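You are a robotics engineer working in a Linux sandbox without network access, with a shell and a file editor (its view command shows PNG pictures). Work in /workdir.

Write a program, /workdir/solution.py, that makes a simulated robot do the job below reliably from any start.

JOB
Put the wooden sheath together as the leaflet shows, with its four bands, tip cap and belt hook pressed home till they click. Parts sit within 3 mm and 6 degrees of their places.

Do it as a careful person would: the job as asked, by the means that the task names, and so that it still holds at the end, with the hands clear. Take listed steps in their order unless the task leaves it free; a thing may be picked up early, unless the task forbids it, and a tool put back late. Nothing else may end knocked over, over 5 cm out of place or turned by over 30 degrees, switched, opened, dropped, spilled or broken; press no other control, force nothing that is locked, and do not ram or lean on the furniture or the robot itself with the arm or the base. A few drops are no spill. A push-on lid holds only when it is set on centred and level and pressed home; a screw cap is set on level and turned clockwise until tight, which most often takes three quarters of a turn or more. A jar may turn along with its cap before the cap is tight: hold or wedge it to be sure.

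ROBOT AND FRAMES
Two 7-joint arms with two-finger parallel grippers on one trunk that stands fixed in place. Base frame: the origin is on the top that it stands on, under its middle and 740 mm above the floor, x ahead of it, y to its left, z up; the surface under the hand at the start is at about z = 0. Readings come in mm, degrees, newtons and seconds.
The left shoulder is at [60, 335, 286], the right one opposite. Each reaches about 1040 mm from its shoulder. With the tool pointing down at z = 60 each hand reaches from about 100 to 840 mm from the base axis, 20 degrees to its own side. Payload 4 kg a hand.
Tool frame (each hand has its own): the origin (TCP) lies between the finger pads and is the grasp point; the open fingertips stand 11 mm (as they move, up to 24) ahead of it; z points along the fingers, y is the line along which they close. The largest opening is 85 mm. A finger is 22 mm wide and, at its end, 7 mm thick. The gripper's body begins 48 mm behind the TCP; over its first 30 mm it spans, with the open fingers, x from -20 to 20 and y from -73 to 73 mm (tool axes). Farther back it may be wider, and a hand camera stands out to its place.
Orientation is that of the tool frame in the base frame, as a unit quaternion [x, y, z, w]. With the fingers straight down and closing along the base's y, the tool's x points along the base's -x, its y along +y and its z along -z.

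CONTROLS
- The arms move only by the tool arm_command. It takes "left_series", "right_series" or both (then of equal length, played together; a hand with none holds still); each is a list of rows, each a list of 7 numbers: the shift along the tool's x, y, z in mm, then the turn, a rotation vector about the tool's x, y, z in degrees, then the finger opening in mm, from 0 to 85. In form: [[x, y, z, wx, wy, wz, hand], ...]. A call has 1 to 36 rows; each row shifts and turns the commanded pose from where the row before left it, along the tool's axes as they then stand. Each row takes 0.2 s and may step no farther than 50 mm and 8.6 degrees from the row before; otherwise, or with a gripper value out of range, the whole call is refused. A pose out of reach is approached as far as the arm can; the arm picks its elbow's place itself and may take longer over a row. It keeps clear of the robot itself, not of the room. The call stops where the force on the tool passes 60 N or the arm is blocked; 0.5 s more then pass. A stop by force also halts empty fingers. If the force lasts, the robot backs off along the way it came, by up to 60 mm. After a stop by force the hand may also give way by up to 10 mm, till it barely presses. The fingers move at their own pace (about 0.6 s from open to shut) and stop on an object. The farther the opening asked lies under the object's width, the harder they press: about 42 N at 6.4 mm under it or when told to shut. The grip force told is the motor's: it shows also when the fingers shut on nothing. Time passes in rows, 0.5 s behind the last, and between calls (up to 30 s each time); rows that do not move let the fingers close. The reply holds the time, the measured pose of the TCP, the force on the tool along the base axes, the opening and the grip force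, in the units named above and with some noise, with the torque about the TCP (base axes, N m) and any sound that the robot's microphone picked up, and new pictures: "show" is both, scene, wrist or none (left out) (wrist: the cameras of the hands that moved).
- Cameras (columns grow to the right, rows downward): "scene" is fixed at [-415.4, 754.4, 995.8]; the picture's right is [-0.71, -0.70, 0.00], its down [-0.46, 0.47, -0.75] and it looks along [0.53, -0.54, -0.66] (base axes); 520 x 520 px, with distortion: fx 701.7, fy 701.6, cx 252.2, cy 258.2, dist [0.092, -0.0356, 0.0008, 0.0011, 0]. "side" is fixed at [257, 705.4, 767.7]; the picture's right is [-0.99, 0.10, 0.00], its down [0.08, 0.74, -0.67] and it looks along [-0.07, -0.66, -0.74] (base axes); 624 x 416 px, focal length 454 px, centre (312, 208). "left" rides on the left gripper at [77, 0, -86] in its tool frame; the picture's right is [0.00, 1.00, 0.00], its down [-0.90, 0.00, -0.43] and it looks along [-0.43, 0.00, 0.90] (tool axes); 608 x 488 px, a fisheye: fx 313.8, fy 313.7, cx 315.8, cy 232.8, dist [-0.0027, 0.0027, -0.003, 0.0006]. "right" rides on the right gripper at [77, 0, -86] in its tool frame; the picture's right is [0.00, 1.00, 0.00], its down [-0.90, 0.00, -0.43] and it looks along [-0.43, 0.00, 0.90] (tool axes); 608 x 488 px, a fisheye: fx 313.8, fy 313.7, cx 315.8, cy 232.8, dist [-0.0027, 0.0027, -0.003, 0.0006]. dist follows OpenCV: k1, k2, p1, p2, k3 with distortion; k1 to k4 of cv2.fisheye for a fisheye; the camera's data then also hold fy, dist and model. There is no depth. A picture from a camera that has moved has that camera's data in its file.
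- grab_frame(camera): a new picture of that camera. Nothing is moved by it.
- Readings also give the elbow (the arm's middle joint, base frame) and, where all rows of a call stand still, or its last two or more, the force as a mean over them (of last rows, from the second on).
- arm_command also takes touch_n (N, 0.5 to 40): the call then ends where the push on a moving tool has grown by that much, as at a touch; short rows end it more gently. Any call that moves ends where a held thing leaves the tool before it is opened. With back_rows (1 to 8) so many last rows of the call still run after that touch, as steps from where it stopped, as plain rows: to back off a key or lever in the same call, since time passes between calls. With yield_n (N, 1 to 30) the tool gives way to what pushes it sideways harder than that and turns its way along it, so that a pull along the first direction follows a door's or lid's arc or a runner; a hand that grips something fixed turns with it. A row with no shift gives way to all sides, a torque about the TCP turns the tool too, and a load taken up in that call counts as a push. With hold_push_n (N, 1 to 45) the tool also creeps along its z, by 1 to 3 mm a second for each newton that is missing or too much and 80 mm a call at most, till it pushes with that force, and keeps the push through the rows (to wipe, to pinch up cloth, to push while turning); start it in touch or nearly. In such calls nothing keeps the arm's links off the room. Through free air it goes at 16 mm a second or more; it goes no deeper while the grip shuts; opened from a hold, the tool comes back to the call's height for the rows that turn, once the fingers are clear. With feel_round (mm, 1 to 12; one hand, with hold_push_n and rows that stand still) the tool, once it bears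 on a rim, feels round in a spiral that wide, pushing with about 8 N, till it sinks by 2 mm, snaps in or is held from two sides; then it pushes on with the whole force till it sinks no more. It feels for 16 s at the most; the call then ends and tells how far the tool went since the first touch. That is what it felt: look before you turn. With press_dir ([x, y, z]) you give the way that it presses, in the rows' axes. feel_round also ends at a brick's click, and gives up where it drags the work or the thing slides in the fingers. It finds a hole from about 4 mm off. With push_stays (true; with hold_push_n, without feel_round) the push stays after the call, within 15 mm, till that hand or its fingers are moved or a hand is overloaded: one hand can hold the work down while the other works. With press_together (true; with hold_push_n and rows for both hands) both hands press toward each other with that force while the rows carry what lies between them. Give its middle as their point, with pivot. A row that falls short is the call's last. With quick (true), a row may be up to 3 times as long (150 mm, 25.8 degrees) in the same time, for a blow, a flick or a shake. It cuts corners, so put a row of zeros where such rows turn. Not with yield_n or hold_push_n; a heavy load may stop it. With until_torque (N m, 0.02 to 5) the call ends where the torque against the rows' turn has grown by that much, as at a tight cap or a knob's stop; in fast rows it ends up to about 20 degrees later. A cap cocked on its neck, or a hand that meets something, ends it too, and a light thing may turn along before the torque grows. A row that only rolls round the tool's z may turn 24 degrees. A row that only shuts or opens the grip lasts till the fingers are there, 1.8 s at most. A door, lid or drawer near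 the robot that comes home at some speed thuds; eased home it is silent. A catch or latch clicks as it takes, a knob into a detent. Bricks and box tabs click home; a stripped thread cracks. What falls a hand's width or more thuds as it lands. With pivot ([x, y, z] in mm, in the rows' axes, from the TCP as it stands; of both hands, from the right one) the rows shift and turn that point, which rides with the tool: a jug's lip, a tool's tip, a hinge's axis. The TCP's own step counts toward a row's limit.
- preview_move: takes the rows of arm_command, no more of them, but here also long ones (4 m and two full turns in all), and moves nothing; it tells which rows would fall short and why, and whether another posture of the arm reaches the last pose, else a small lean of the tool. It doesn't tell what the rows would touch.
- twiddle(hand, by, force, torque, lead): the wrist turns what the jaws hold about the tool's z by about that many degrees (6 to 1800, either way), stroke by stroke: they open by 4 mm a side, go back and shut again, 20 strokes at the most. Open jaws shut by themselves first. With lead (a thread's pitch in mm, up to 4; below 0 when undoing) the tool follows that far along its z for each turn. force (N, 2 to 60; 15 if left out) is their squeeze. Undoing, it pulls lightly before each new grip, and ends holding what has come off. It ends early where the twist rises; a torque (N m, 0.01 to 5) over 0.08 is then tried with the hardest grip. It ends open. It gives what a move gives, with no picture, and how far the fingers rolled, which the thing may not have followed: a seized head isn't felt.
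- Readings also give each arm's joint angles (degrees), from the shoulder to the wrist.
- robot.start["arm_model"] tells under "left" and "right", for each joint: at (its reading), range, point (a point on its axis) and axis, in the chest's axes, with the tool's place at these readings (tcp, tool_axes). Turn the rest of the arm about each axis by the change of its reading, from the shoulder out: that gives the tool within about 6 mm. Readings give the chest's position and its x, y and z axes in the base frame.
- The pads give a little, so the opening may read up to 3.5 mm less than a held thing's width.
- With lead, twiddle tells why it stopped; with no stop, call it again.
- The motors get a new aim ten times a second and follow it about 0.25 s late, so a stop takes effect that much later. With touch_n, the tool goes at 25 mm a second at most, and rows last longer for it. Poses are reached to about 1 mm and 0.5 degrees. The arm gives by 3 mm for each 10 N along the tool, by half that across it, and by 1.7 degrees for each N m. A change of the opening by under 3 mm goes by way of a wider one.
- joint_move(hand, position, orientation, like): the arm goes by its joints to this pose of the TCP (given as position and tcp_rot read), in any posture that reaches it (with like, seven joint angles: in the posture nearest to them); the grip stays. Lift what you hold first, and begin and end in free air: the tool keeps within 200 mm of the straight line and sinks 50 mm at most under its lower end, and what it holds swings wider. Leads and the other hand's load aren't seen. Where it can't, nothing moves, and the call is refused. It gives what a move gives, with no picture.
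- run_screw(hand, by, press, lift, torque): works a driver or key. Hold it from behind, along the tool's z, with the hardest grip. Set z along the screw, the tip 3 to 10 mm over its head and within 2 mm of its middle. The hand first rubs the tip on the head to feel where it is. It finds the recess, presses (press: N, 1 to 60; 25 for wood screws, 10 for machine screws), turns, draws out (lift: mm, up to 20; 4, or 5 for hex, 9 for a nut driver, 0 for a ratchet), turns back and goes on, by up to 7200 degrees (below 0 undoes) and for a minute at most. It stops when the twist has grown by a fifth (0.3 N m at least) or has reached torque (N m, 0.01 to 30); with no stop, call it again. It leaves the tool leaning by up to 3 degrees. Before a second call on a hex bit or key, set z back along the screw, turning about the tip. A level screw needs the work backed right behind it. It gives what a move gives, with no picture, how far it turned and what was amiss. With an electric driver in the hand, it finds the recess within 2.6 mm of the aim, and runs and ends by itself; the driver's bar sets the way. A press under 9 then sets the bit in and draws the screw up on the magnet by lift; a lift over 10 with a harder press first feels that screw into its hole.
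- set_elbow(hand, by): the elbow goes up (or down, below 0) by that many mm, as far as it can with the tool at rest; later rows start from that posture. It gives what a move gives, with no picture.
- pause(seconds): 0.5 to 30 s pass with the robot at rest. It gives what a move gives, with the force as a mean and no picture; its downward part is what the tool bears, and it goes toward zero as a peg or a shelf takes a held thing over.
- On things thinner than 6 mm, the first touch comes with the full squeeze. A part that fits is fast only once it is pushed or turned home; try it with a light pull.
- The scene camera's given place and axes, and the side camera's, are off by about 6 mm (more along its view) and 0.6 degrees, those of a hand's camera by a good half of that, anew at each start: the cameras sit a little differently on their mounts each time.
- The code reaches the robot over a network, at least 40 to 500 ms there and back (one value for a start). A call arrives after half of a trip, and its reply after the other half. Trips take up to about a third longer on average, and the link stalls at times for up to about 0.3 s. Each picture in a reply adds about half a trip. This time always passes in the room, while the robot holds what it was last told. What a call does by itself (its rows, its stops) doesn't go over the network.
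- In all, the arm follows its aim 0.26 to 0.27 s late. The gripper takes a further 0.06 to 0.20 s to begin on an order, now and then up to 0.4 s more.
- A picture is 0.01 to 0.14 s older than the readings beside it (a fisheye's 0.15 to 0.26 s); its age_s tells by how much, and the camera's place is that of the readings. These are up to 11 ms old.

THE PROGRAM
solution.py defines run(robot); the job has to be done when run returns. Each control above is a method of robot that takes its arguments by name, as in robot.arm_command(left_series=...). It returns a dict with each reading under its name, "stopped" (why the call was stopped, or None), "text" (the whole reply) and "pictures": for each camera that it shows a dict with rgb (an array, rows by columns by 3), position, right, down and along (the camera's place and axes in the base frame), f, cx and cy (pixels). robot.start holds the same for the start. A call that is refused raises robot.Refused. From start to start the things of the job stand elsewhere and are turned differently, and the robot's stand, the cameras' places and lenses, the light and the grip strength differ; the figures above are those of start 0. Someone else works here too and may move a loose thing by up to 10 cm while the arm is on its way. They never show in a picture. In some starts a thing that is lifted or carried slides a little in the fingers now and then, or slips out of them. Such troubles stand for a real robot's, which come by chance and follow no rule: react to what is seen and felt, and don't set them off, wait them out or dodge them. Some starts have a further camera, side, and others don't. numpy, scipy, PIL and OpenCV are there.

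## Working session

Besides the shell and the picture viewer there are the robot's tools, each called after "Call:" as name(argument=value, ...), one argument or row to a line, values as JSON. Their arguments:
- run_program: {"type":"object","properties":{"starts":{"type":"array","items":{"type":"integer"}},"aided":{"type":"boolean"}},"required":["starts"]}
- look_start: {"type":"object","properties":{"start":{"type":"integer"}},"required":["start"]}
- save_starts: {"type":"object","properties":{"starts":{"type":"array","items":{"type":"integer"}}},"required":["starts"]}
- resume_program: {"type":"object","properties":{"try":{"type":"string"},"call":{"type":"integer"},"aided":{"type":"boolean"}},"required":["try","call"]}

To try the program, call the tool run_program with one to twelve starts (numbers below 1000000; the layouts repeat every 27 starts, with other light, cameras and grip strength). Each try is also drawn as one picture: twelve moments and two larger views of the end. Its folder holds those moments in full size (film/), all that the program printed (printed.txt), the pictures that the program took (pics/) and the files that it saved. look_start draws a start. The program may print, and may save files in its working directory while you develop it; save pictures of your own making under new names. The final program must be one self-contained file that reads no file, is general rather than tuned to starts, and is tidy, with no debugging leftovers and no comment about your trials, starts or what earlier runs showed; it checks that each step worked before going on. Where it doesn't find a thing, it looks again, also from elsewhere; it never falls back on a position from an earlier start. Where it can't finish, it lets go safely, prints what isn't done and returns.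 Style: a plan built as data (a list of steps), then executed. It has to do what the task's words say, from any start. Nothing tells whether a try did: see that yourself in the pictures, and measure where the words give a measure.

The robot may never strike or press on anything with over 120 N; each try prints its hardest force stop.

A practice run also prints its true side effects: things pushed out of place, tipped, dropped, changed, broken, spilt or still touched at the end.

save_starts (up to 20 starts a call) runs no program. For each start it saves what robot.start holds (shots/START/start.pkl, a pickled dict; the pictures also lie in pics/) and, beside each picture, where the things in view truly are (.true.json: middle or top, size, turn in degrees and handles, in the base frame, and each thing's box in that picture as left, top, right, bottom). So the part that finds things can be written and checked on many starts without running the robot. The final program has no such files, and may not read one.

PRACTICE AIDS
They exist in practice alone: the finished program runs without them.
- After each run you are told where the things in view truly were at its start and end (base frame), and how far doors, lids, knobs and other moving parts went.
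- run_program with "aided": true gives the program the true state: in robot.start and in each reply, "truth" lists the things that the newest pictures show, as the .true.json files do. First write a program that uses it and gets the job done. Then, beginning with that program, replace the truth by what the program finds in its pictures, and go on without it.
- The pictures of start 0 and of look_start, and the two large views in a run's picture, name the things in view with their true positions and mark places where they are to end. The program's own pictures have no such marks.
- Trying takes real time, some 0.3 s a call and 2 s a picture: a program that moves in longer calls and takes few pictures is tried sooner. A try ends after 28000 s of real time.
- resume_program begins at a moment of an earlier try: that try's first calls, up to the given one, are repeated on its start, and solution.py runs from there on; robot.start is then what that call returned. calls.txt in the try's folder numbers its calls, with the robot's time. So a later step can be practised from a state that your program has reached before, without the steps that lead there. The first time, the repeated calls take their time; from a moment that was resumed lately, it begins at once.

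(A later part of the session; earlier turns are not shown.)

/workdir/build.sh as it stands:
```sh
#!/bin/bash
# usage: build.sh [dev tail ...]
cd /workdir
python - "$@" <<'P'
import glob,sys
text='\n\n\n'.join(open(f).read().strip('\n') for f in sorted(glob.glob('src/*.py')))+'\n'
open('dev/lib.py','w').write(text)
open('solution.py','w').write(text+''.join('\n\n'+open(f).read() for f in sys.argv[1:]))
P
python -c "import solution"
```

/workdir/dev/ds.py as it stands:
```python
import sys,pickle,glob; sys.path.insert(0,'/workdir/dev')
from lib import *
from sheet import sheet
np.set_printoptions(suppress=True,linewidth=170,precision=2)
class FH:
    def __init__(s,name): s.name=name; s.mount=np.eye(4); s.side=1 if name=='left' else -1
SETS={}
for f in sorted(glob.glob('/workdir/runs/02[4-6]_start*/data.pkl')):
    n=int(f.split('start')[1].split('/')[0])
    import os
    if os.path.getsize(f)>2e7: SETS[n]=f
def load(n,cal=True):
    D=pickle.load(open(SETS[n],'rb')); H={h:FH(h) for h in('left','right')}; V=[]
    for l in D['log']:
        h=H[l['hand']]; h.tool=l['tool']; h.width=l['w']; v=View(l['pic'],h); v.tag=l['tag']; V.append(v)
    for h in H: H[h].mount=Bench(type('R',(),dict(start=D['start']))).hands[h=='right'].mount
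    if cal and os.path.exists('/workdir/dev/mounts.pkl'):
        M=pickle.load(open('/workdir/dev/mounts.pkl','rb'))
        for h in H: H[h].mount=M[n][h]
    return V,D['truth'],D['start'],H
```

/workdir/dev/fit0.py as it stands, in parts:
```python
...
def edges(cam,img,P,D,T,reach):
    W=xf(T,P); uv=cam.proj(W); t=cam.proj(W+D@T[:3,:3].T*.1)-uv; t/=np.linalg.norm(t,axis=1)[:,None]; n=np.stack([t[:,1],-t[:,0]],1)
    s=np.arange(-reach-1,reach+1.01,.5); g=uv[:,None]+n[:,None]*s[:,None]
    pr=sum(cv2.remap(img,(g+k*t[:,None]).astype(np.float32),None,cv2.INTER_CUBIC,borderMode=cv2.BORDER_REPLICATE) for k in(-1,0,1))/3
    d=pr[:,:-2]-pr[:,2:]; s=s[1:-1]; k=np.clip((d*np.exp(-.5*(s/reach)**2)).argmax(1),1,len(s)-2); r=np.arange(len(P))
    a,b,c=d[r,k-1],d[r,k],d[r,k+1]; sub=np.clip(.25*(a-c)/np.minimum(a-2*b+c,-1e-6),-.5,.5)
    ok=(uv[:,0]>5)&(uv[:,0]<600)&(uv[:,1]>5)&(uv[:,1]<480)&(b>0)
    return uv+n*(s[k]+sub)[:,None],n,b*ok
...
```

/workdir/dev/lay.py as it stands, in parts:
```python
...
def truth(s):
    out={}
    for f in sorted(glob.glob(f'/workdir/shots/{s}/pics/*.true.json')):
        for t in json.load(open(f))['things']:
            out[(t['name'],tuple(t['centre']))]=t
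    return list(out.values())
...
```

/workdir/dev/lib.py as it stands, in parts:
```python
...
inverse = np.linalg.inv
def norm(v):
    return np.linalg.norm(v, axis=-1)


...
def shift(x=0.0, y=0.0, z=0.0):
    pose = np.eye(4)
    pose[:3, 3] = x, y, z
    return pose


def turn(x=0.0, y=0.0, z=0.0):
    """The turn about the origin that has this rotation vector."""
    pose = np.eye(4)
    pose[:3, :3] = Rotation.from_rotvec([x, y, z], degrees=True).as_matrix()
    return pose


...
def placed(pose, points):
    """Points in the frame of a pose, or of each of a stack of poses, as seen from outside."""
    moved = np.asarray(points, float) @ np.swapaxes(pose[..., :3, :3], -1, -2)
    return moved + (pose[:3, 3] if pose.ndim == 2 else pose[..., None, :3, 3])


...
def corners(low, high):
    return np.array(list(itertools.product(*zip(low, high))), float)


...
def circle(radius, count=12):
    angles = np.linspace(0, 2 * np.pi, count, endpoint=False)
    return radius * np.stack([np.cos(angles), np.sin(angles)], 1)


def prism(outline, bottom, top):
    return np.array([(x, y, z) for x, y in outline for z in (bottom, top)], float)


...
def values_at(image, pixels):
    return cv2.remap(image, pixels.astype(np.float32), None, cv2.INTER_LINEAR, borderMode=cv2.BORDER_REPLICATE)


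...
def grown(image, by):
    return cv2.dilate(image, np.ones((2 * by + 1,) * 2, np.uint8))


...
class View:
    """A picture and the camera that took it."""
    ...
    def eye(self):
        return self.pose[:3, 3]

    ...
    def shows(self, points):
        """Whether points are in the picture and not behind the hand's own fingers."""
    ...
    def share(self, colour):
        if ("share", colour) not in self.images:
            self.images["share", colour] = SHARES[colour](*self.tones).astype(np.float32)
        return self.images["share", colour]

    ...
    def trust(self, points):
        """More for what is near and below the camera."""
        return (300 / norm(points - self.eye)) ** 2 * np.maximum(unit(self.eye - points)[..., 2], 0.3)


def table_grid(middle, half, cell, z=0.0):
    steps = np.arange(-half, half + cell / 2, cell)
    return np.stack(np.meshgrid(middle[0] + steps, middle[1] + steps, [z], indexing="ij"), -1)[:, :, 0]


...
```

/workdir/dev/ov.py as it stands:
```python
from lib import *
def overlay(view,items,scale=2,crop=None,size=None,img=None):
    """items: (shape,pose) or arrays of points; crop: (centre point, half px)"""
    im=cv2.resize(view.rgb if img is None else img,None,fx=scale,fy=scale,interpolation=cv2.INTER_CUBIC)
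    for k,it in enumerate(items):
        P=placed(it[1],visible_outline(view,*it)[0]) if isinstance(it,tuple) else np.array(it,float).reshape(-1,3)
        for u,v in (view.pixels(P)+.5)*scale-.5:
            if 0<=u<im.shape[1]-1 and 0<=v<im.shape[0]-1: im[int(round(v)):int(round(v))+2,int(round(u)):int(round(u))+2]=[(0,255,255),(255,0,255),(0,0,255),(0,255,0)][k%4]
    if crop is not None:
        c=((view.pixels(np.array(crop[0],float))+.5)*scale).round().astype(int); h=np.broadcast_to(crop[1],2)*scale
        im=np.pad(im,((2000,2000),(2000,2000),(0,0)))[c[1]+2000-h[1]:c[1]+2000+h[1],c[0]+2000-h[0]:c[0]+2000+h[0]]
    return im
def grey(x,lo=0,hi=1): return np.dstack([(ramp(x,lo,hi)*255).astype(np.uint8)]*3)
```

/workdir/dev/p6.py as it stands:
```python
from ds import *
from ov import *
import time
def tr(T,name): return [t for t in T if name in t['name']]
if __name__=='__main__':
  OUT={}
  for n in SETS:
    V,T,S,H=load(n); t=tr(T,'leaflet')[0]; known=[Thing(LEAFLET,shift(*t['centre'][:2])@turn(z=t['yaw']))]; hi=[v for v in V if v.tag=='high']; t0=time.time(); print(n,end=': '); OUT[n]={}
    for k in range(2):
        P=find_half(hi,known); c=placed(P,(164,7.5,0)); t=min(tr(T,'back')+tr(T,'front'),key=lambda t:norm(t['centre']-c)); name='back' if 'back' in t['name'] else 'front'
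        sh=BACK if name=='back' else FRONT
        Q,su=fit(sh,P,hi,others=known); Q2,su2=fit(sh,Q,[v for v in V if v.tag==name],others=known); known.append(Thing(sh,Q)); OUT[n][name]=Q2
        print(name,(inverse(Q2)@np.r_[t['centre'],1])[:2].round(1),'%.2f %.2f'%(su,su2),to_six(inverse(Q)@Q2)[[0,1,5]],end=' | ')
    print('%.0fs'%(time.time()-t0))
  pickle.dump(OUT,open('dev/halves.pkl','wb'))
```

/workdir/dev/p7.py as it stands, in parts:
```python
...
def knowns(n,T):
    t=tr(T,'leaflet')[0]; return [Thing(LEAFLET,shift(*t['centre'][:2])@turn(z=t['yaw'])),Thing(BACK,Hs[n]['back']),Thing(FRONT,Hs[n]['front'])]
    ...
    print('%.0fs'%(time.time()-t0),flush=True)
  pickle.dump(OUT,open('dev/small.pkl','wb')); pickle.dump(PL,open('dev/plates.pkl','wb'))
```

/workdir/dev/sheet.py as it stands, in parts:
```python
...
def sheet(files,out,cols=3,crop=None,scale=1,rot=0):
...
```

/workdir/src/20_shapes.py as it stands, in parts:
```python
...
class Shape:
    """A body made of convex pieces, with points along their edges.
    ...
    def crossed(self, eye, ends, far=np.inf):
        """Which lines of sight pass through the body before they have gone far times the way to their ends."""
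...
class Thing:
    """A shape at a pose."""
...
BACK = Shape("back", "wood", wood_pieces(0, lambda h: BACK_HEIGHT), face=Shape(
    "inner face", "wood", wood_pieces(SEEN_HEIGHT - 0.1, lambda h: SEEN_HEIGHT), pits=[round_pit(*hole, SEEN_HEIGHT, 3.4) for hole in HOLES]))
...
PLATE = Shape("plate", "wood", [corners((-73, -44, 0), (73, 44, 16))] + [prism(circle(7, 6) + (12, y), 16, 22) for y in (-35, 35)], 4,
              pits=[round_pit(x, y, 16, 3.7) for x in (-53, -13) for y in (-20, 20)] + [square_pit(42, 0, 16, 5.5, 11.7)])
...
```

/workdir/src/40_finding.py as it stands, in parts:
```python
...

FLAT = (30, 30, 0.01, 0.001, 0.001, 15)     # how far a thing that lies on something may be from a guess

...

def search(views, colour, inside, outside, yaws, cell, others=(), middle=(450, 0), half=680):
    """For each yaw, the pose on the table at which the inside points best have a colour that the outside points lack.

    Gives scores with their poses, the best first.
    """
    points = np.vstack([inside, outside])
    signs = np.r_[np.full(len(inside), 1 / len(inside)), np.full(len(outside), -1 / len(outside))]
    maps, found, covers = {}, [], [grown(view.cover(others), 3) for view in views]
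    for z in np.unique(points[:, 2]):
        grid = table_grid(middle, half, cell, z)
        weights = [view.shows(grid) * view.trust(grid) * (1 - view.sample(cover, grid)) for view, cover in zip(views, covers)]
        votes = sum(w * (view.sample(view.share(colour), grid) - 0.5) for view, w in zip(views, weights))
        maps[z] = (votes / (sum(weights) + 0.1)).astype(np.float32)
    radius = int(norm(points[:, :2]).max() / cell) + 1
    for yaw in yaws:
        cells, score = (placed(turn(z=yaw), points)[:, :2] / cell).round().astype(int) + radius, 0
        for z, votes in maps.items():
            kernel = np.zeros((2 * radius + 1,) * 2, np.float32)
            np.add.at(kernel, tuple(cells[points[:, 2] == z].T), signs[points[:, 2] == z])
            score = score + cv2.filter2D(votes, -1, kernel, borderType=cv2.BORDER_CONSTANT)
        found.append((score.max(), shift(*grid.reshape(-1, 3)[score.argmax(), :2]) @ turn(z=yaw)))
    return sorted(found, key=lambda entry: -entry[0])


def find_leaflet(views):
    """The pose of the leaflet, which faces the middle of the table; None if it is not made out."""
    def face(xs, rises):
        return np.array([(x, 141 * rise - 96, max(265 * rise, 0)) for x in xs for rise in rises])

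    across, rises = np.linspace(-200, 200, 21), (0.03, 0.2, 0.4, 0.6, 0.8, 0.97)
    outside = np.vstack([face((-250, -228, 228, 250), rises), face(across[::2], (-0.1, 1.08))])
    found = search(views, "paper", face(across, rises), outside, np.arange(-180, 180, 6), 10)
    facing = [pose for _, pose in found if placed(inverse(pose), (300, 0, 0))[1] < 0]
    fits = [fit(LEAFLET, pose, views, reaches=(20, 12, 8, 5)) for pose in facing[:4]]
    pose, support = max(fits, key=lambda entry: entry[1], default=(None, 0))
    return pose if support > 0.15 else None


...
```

```bash
cd /workdir && python - <<'P'
s=open('/workdir/src/40_finding.py').read()
a=s.index('def search('); b=s.index('def find_leaflet')
s=s[:a]+'''def search(views, colour, inside, outside, yaws, cell, others=(), count=1):
    """Poses on the table at which the inside points have a colour that the outside points lack.

    Gives so many for each yaw, with their scores, the best first.
    """
    points = np.vstack([inside, outside])
    signs = np.r_[np.full(len(inside), 1 / len(inside)), np.full(len(outside), -1 / len(outside))]
    maps, found, covers = {}, [], [grown(view.cover(others), 2) for view in views]
    for z in np.unique(points[:, 2]):
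        grid, votes, weights = table_grid(TABLE_MIDDLE, 660, cell, z), 0, 0.1
        for view, cover in zip(views, covers):
            pixels = view.pixels(grid)
            weight = cv2.resize(view.shows(grid[1::3, 1::3]) * view.trust(grid[1::3, 1::3]), grid.shape[:2]) * (1 - values_at(cover, pixels))
            votes, weights = votes + weight * (values_at(view.share(colour), pixels) - 0.5), weights + weight
        maps[z] = (votes / weights).astype(np.float32)
    radius = int(norm(points[:, :2]).max() / cell) + 1
    for yaw in yaws:
        cells, score = (placed(turn(z=yaw), points)[:, :2] / cell).round().astype(int) + radius, 0
        for z, votes in maps.items():
            kernel = np.zeros((2 * radius + 1,) * 2, np.float32)
            np.add.at(kernel, tuple(cells[points[:, 2] == z].T), signs[points[:, 2] == z])
            score = score + cv2.filter2D(votes, -1, kernel, borderType=cv2.BORDER_CONSTANT)
        for _ in range(count):
            _, best, _, spot = cv2.minMaxLoc(score)
            found.append((best, shift(*grid[spot[::-1]][:2]) @ turn(z=yaw)))
            cv2.circle(score, spot, radius, -1, -1)
    return sorted(found, key=lambda entry: -entry[0])


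def find_spots(views, colour, z, radius, others):
    """Places where a patch of a colour, of about this radius and at this height, may be; the clearest first."""
    inside = prism(np.vstack([circle(0.75 * radius, 12), circle(0.35 * radius, 6)]), z, z)
    found = search(views, colour, inside, prism(circle(2 * radius + 4, 16), z, z), [0], min(radius / 2, 4), others, 12)
    return [(score, placed(pose, (0, 0, z))) for score, pose in found if score > 0.1]


'''+s[b:]
s=s.replace("FLAT = (30","TABLE_MIDDLE = (450, 0)\nFLAT = (30")
open('/workdir/src/40_finding.py','w').write(s)
P
./build.sh; cat > dev/p8.py <<'P'
from p7 import *
PL=pickle.load(open('dev/plates.pkl','rb'))
for n in SETS:
    V,T,S,H=load(n); hi=[v for v in V if v.tag=='high']; K=knowns(n,T)+[Thing(PLATE,PL[n])]; t0=time.time(); print(n,end=': ')
    def rep(F,names,tol):
        ts=[np.array(t['centre'],float) for t in T if any(k in t['name'] for k in names)]; o=''
        for sc,p in F[:7]:
            d=min(norm((c-p)[:2]) for c in ts); o+=('%d'%(sc*100) if d<tol else '(%d)'%(sc*100))+' '
        print(o,end='| ')
    rep(find_spots(hi,'brass',14,15,K[:1]),('band','cap'),20); F=find_spots(hi,'dark',15,10,K[:1]); rep(F[:2],('hook',),20)
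    F=find_spots(hi,'dark',7,3.5,K); F=[f for f in F if min(norm(f[1]-t['centre']) for t in tr(T,'hook'))>35]; rep(F,('peg',),7)
    F=find_spots(hi,'dark',19,3.5,[K[0]]); rep([f for f in F if BACK.crossed(placed(inverse(K[1].pose),f[1]),placed(inverse(K[1].pose),[f[1]*(1,1,0)]))[0]],('peg',),7)
    print('%.0fs'%(time.time()-t0))
P
python dev/p8.py
```

```text
0: 89 74 72 70 70 (48) (31) | 66 59 | 61 (53) (52) (50) (49) (48) (48) | 62 | 5s
1: 87 84 75 71 68 (28) (25) | 72 60 | 73 58 57 54 (35) (34) (32) | | 5s
8: 90 80 69 61 56 (51) (43) | 72 48 | 58 53 50 47 (34) (34) (33) | | 5s
10: 88 84 77 65 63 (39) (31) | 85 (38) | 68 67 61 (48) (47) (45) (44) | 48 | 5s
11: 90 80 79 68 65 (31) (31) | 60 48 | 54 51 49 (32) (31) (30) (28) | | 5s
12: 93 83 81 77 73 (25) (25) | 65 53 | 61 54 47 (47) (42) (40) (35) | 61 | 6s
13: 88 79 68 67 62 (45) (31) | 52 50 | 52 46 41 40 (32) (31) (31) | | 5s
3: 89 74 74 72 71 (31) (28) | 69 48 | 72 68 64 61 (44) (41) (41) | | 5s
4: 80 73 69 62 60 (43) (34) | 72 63 | 66 59 57 42 (36) (31) (28) | | 5s
5: 93 77 75 74 70 (31) (31) | 60 33 | 53 52 51 (34) (32) (32) (30) | 56 | 5s
7: 89 68 64 63 60 (31) (31) | 56 49 | 65 61 43 37 (32) (31) (30) | | 4s
14: 85 81 67 64 64 (35) (30) | 71 44 | 58 57 38 (33) (33) (32) (32) | 63 | 5s
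15: 81 75 73 68 65 (34) (33) | 70 46 | 65 62 59 48 (35) (32) (31) | | 5s
18: 91 82 79 68 65 (43) (28) | 66 37 | 52 45 43 34 (32) (31) (28) | | 5s
6: 92 85 71 69 68 (32) (30) | 72 58 | 61 59 58 55 (41) (40) (38) | | 6s
9: 88 82 82 81 65 (27) (26) | 61 60 | 71 60 44 (35) (35) (34) (32) | 63 | 6s
```

```bash
cd /workdir && cat > dev/p9.py <<'P'
from p7 import *
PL=pickle.load(open('dev/plates.pkl','rb'))
for n in (0,10,12,3,6,7):
    V,T,S,H=load(n); hi=[v for v in V if v.tag=='high']; K=knowns(n,T)+[Thing(PLATE,PL[n])]
    F=find_spots(hi,'dark',7,3.5,K); F=[f for f in F if min(norm(f[1]-t['centre']) for t in tr(T,'hook')+tr(T,'peg'))>30]
    print(n,[(int(s*100),p[:2].round().astype(int).tolist()) for s,p in F[:6]])
from lay import truth
A=np.array([t['centre'] for n in range(27) for t in truth(n) if max(t['size'])<100]); print(A.min(0),A.max(0), np.sort(A[:,0])[:8])
P
python dev/p9.py
```

```text
0 [(53, [275, -639]), (52, [296, -639]), (50, [380, -639]), (49, [201, -637]), (48, [310, -641]), (48, [397, -639])]
10 [(48, [282, -639]), (47, [310, -639]), (45, [296, -639]), (44, [203, -639]), (42, [387, -639]), (42, [231, -639])]
12 [(47, [-149, 114]), (42, [-52, -202]), (40, [-149, 26]), (35, [-149, 92]), (35, [816, 24]), (33, [-149, 8])]
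3 [(44, [152, -641]), (41, [205, -639]), (41, [268, -639]), (40, [310, -639]), (39, [184, -642]), (39, [294, -639])]
6 [(41, [-150, -12]), (40, [-150, 110]), (38, [-150, 8]), (36, [-152, 87])]
7 [(32, [210, 87]), (31, [306, 47]), (30, [357, -207]), (28, [422, 210]), (28, [144, 84])]
[  38. -507.    3.] [943. 487.  19.] [38. 57. 60. 70. 80. 82. 84. 88.]
```

```bash
cd /workdir && cat > dev/p10.py <<'P'
from p7 import *
def wire(s):
    sh=Shape('x','wood',[s],4); return sh.edges[:,0]
solids=[prism(circle(48,24),0,36),corners((-75,-30,62),(85,30,78)),np.vstack([prism(circle(20),70,70),prism(circle(20),500,500)]),prism(circle(47,24)+(60,335),0,160),prism(circle(47,24)+(60,-335),0,160)]
if __name__=='__main__':
  ims=[]; c=np.array([10,0,70.])
  for n in (6,0,8,15):
    V,T,S,H=load(n); W=sorted([v for v in V if v.shows(c+corners((-40,-40,-40),(40,40,40))).all()],key=lambda v:norm(v.eye-c))
    for v in W[:2]: ims.append(overlay(v,[(Shape('x','wood',[s],3),np.eye(4)) for s in solids[:3]],2,(c,112))); print(n,v.eye.round())
  sheet(ims,'pics/a.png',4)
P
python dev/p10.py
```

```text
6 [131. -59. 386.]
0 [ 126. -131.  381.]
8 [ 96.  -8. 243.]
8 [127.  61. 374.]
15 [131. 131. 378.]
```

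View /workdir/pics/a.png

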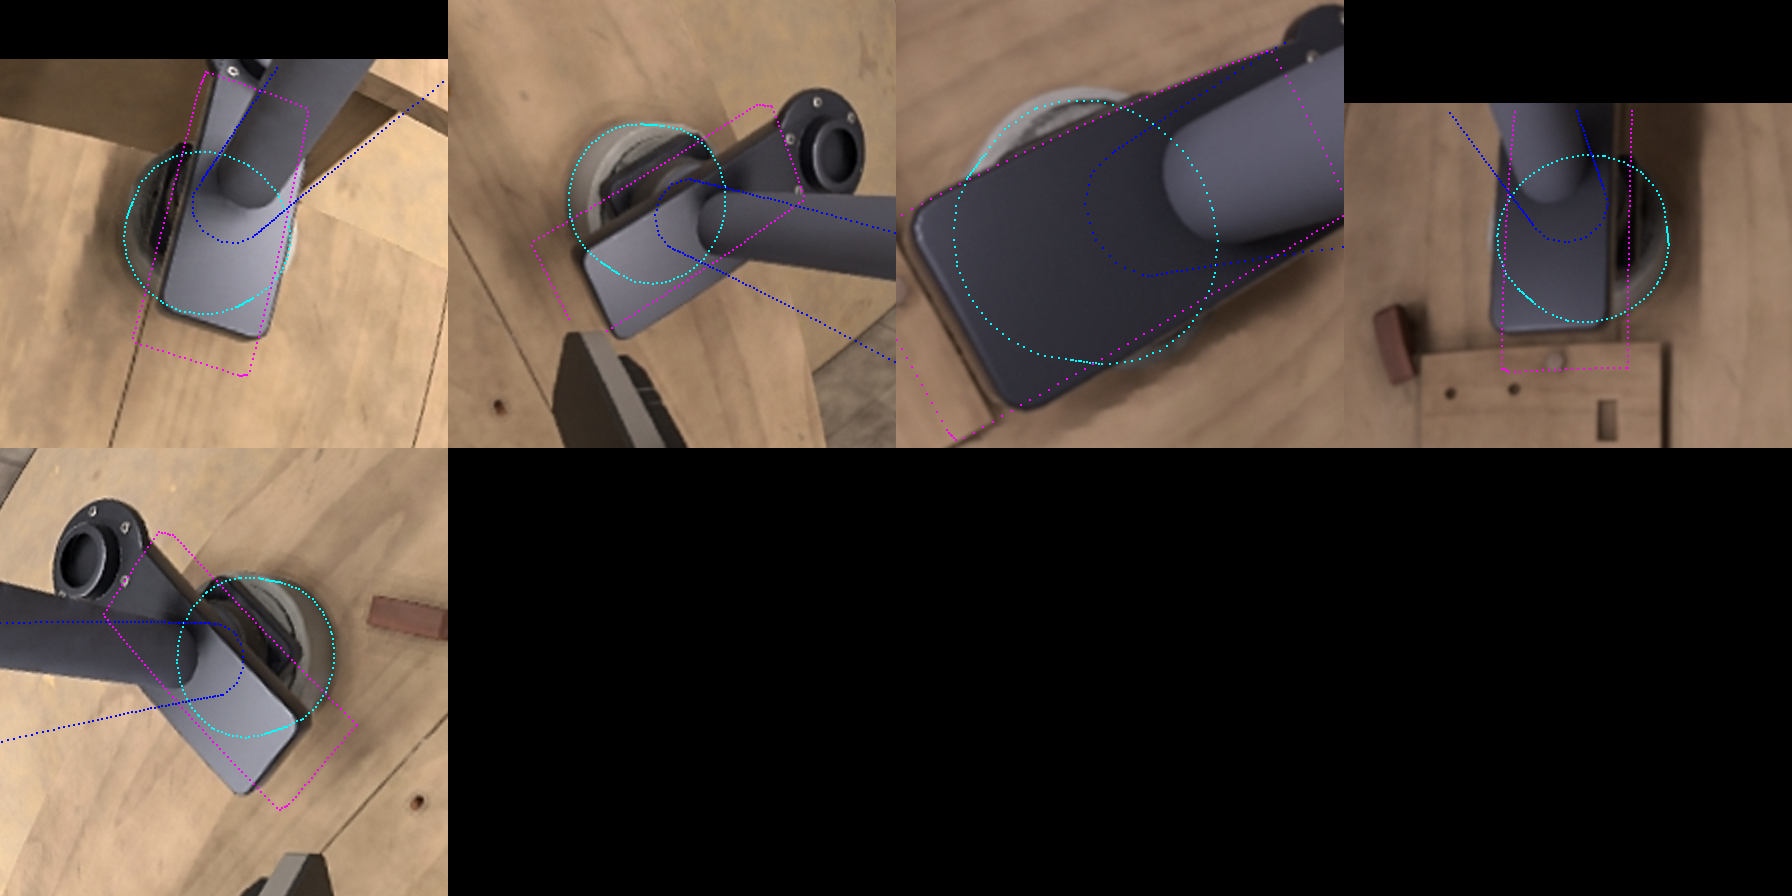

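```bash
cd /workdir && cat > dev/p10.py <<'P'
from p7 import *
solids=[prism(circle(48,24),0,36),corners((-90,-28,92),(70,28,105)),np.vstack([prism(circle(18)-(3,0),105,105),prism(circle(18)-(90,0),600,600)]),prism(circle(47,24)+(60,335),0,160),prism(circle(47,24)+(60,-335),0,160)]
ims=[]; c=np.array([10,0,70.]); it=[(Shape('x','wood',[s],3),np.eye(4)) for s in solids]
for n in (6,0,8,15):
    V,T,S,H=load(n); W=sorted([v for v in V if v.shows(c+corners((-40,-40,-40),(40,40,40))).all()],key=lambda v:norm(v.eye-c))
    for v in W[:1]: ims.append(overlay(v,it,2,(c,112)))
for n,cam,cc in((0,'scene',(0,0,130)),(3,'scene',(0,0,130)),(0,'side',(0,0,100)),(15,'scene',(60,-335,120))):
    S=pickle.load(open(f'shots/{n}/start.pkl','rb')); ims.append(overlay(View(S['pictures'][cam]),it,2,(cc,112)))
sheet(ims,'pics/a.png',4)
P
python dev/p10.py
```

```text
(no output)
```

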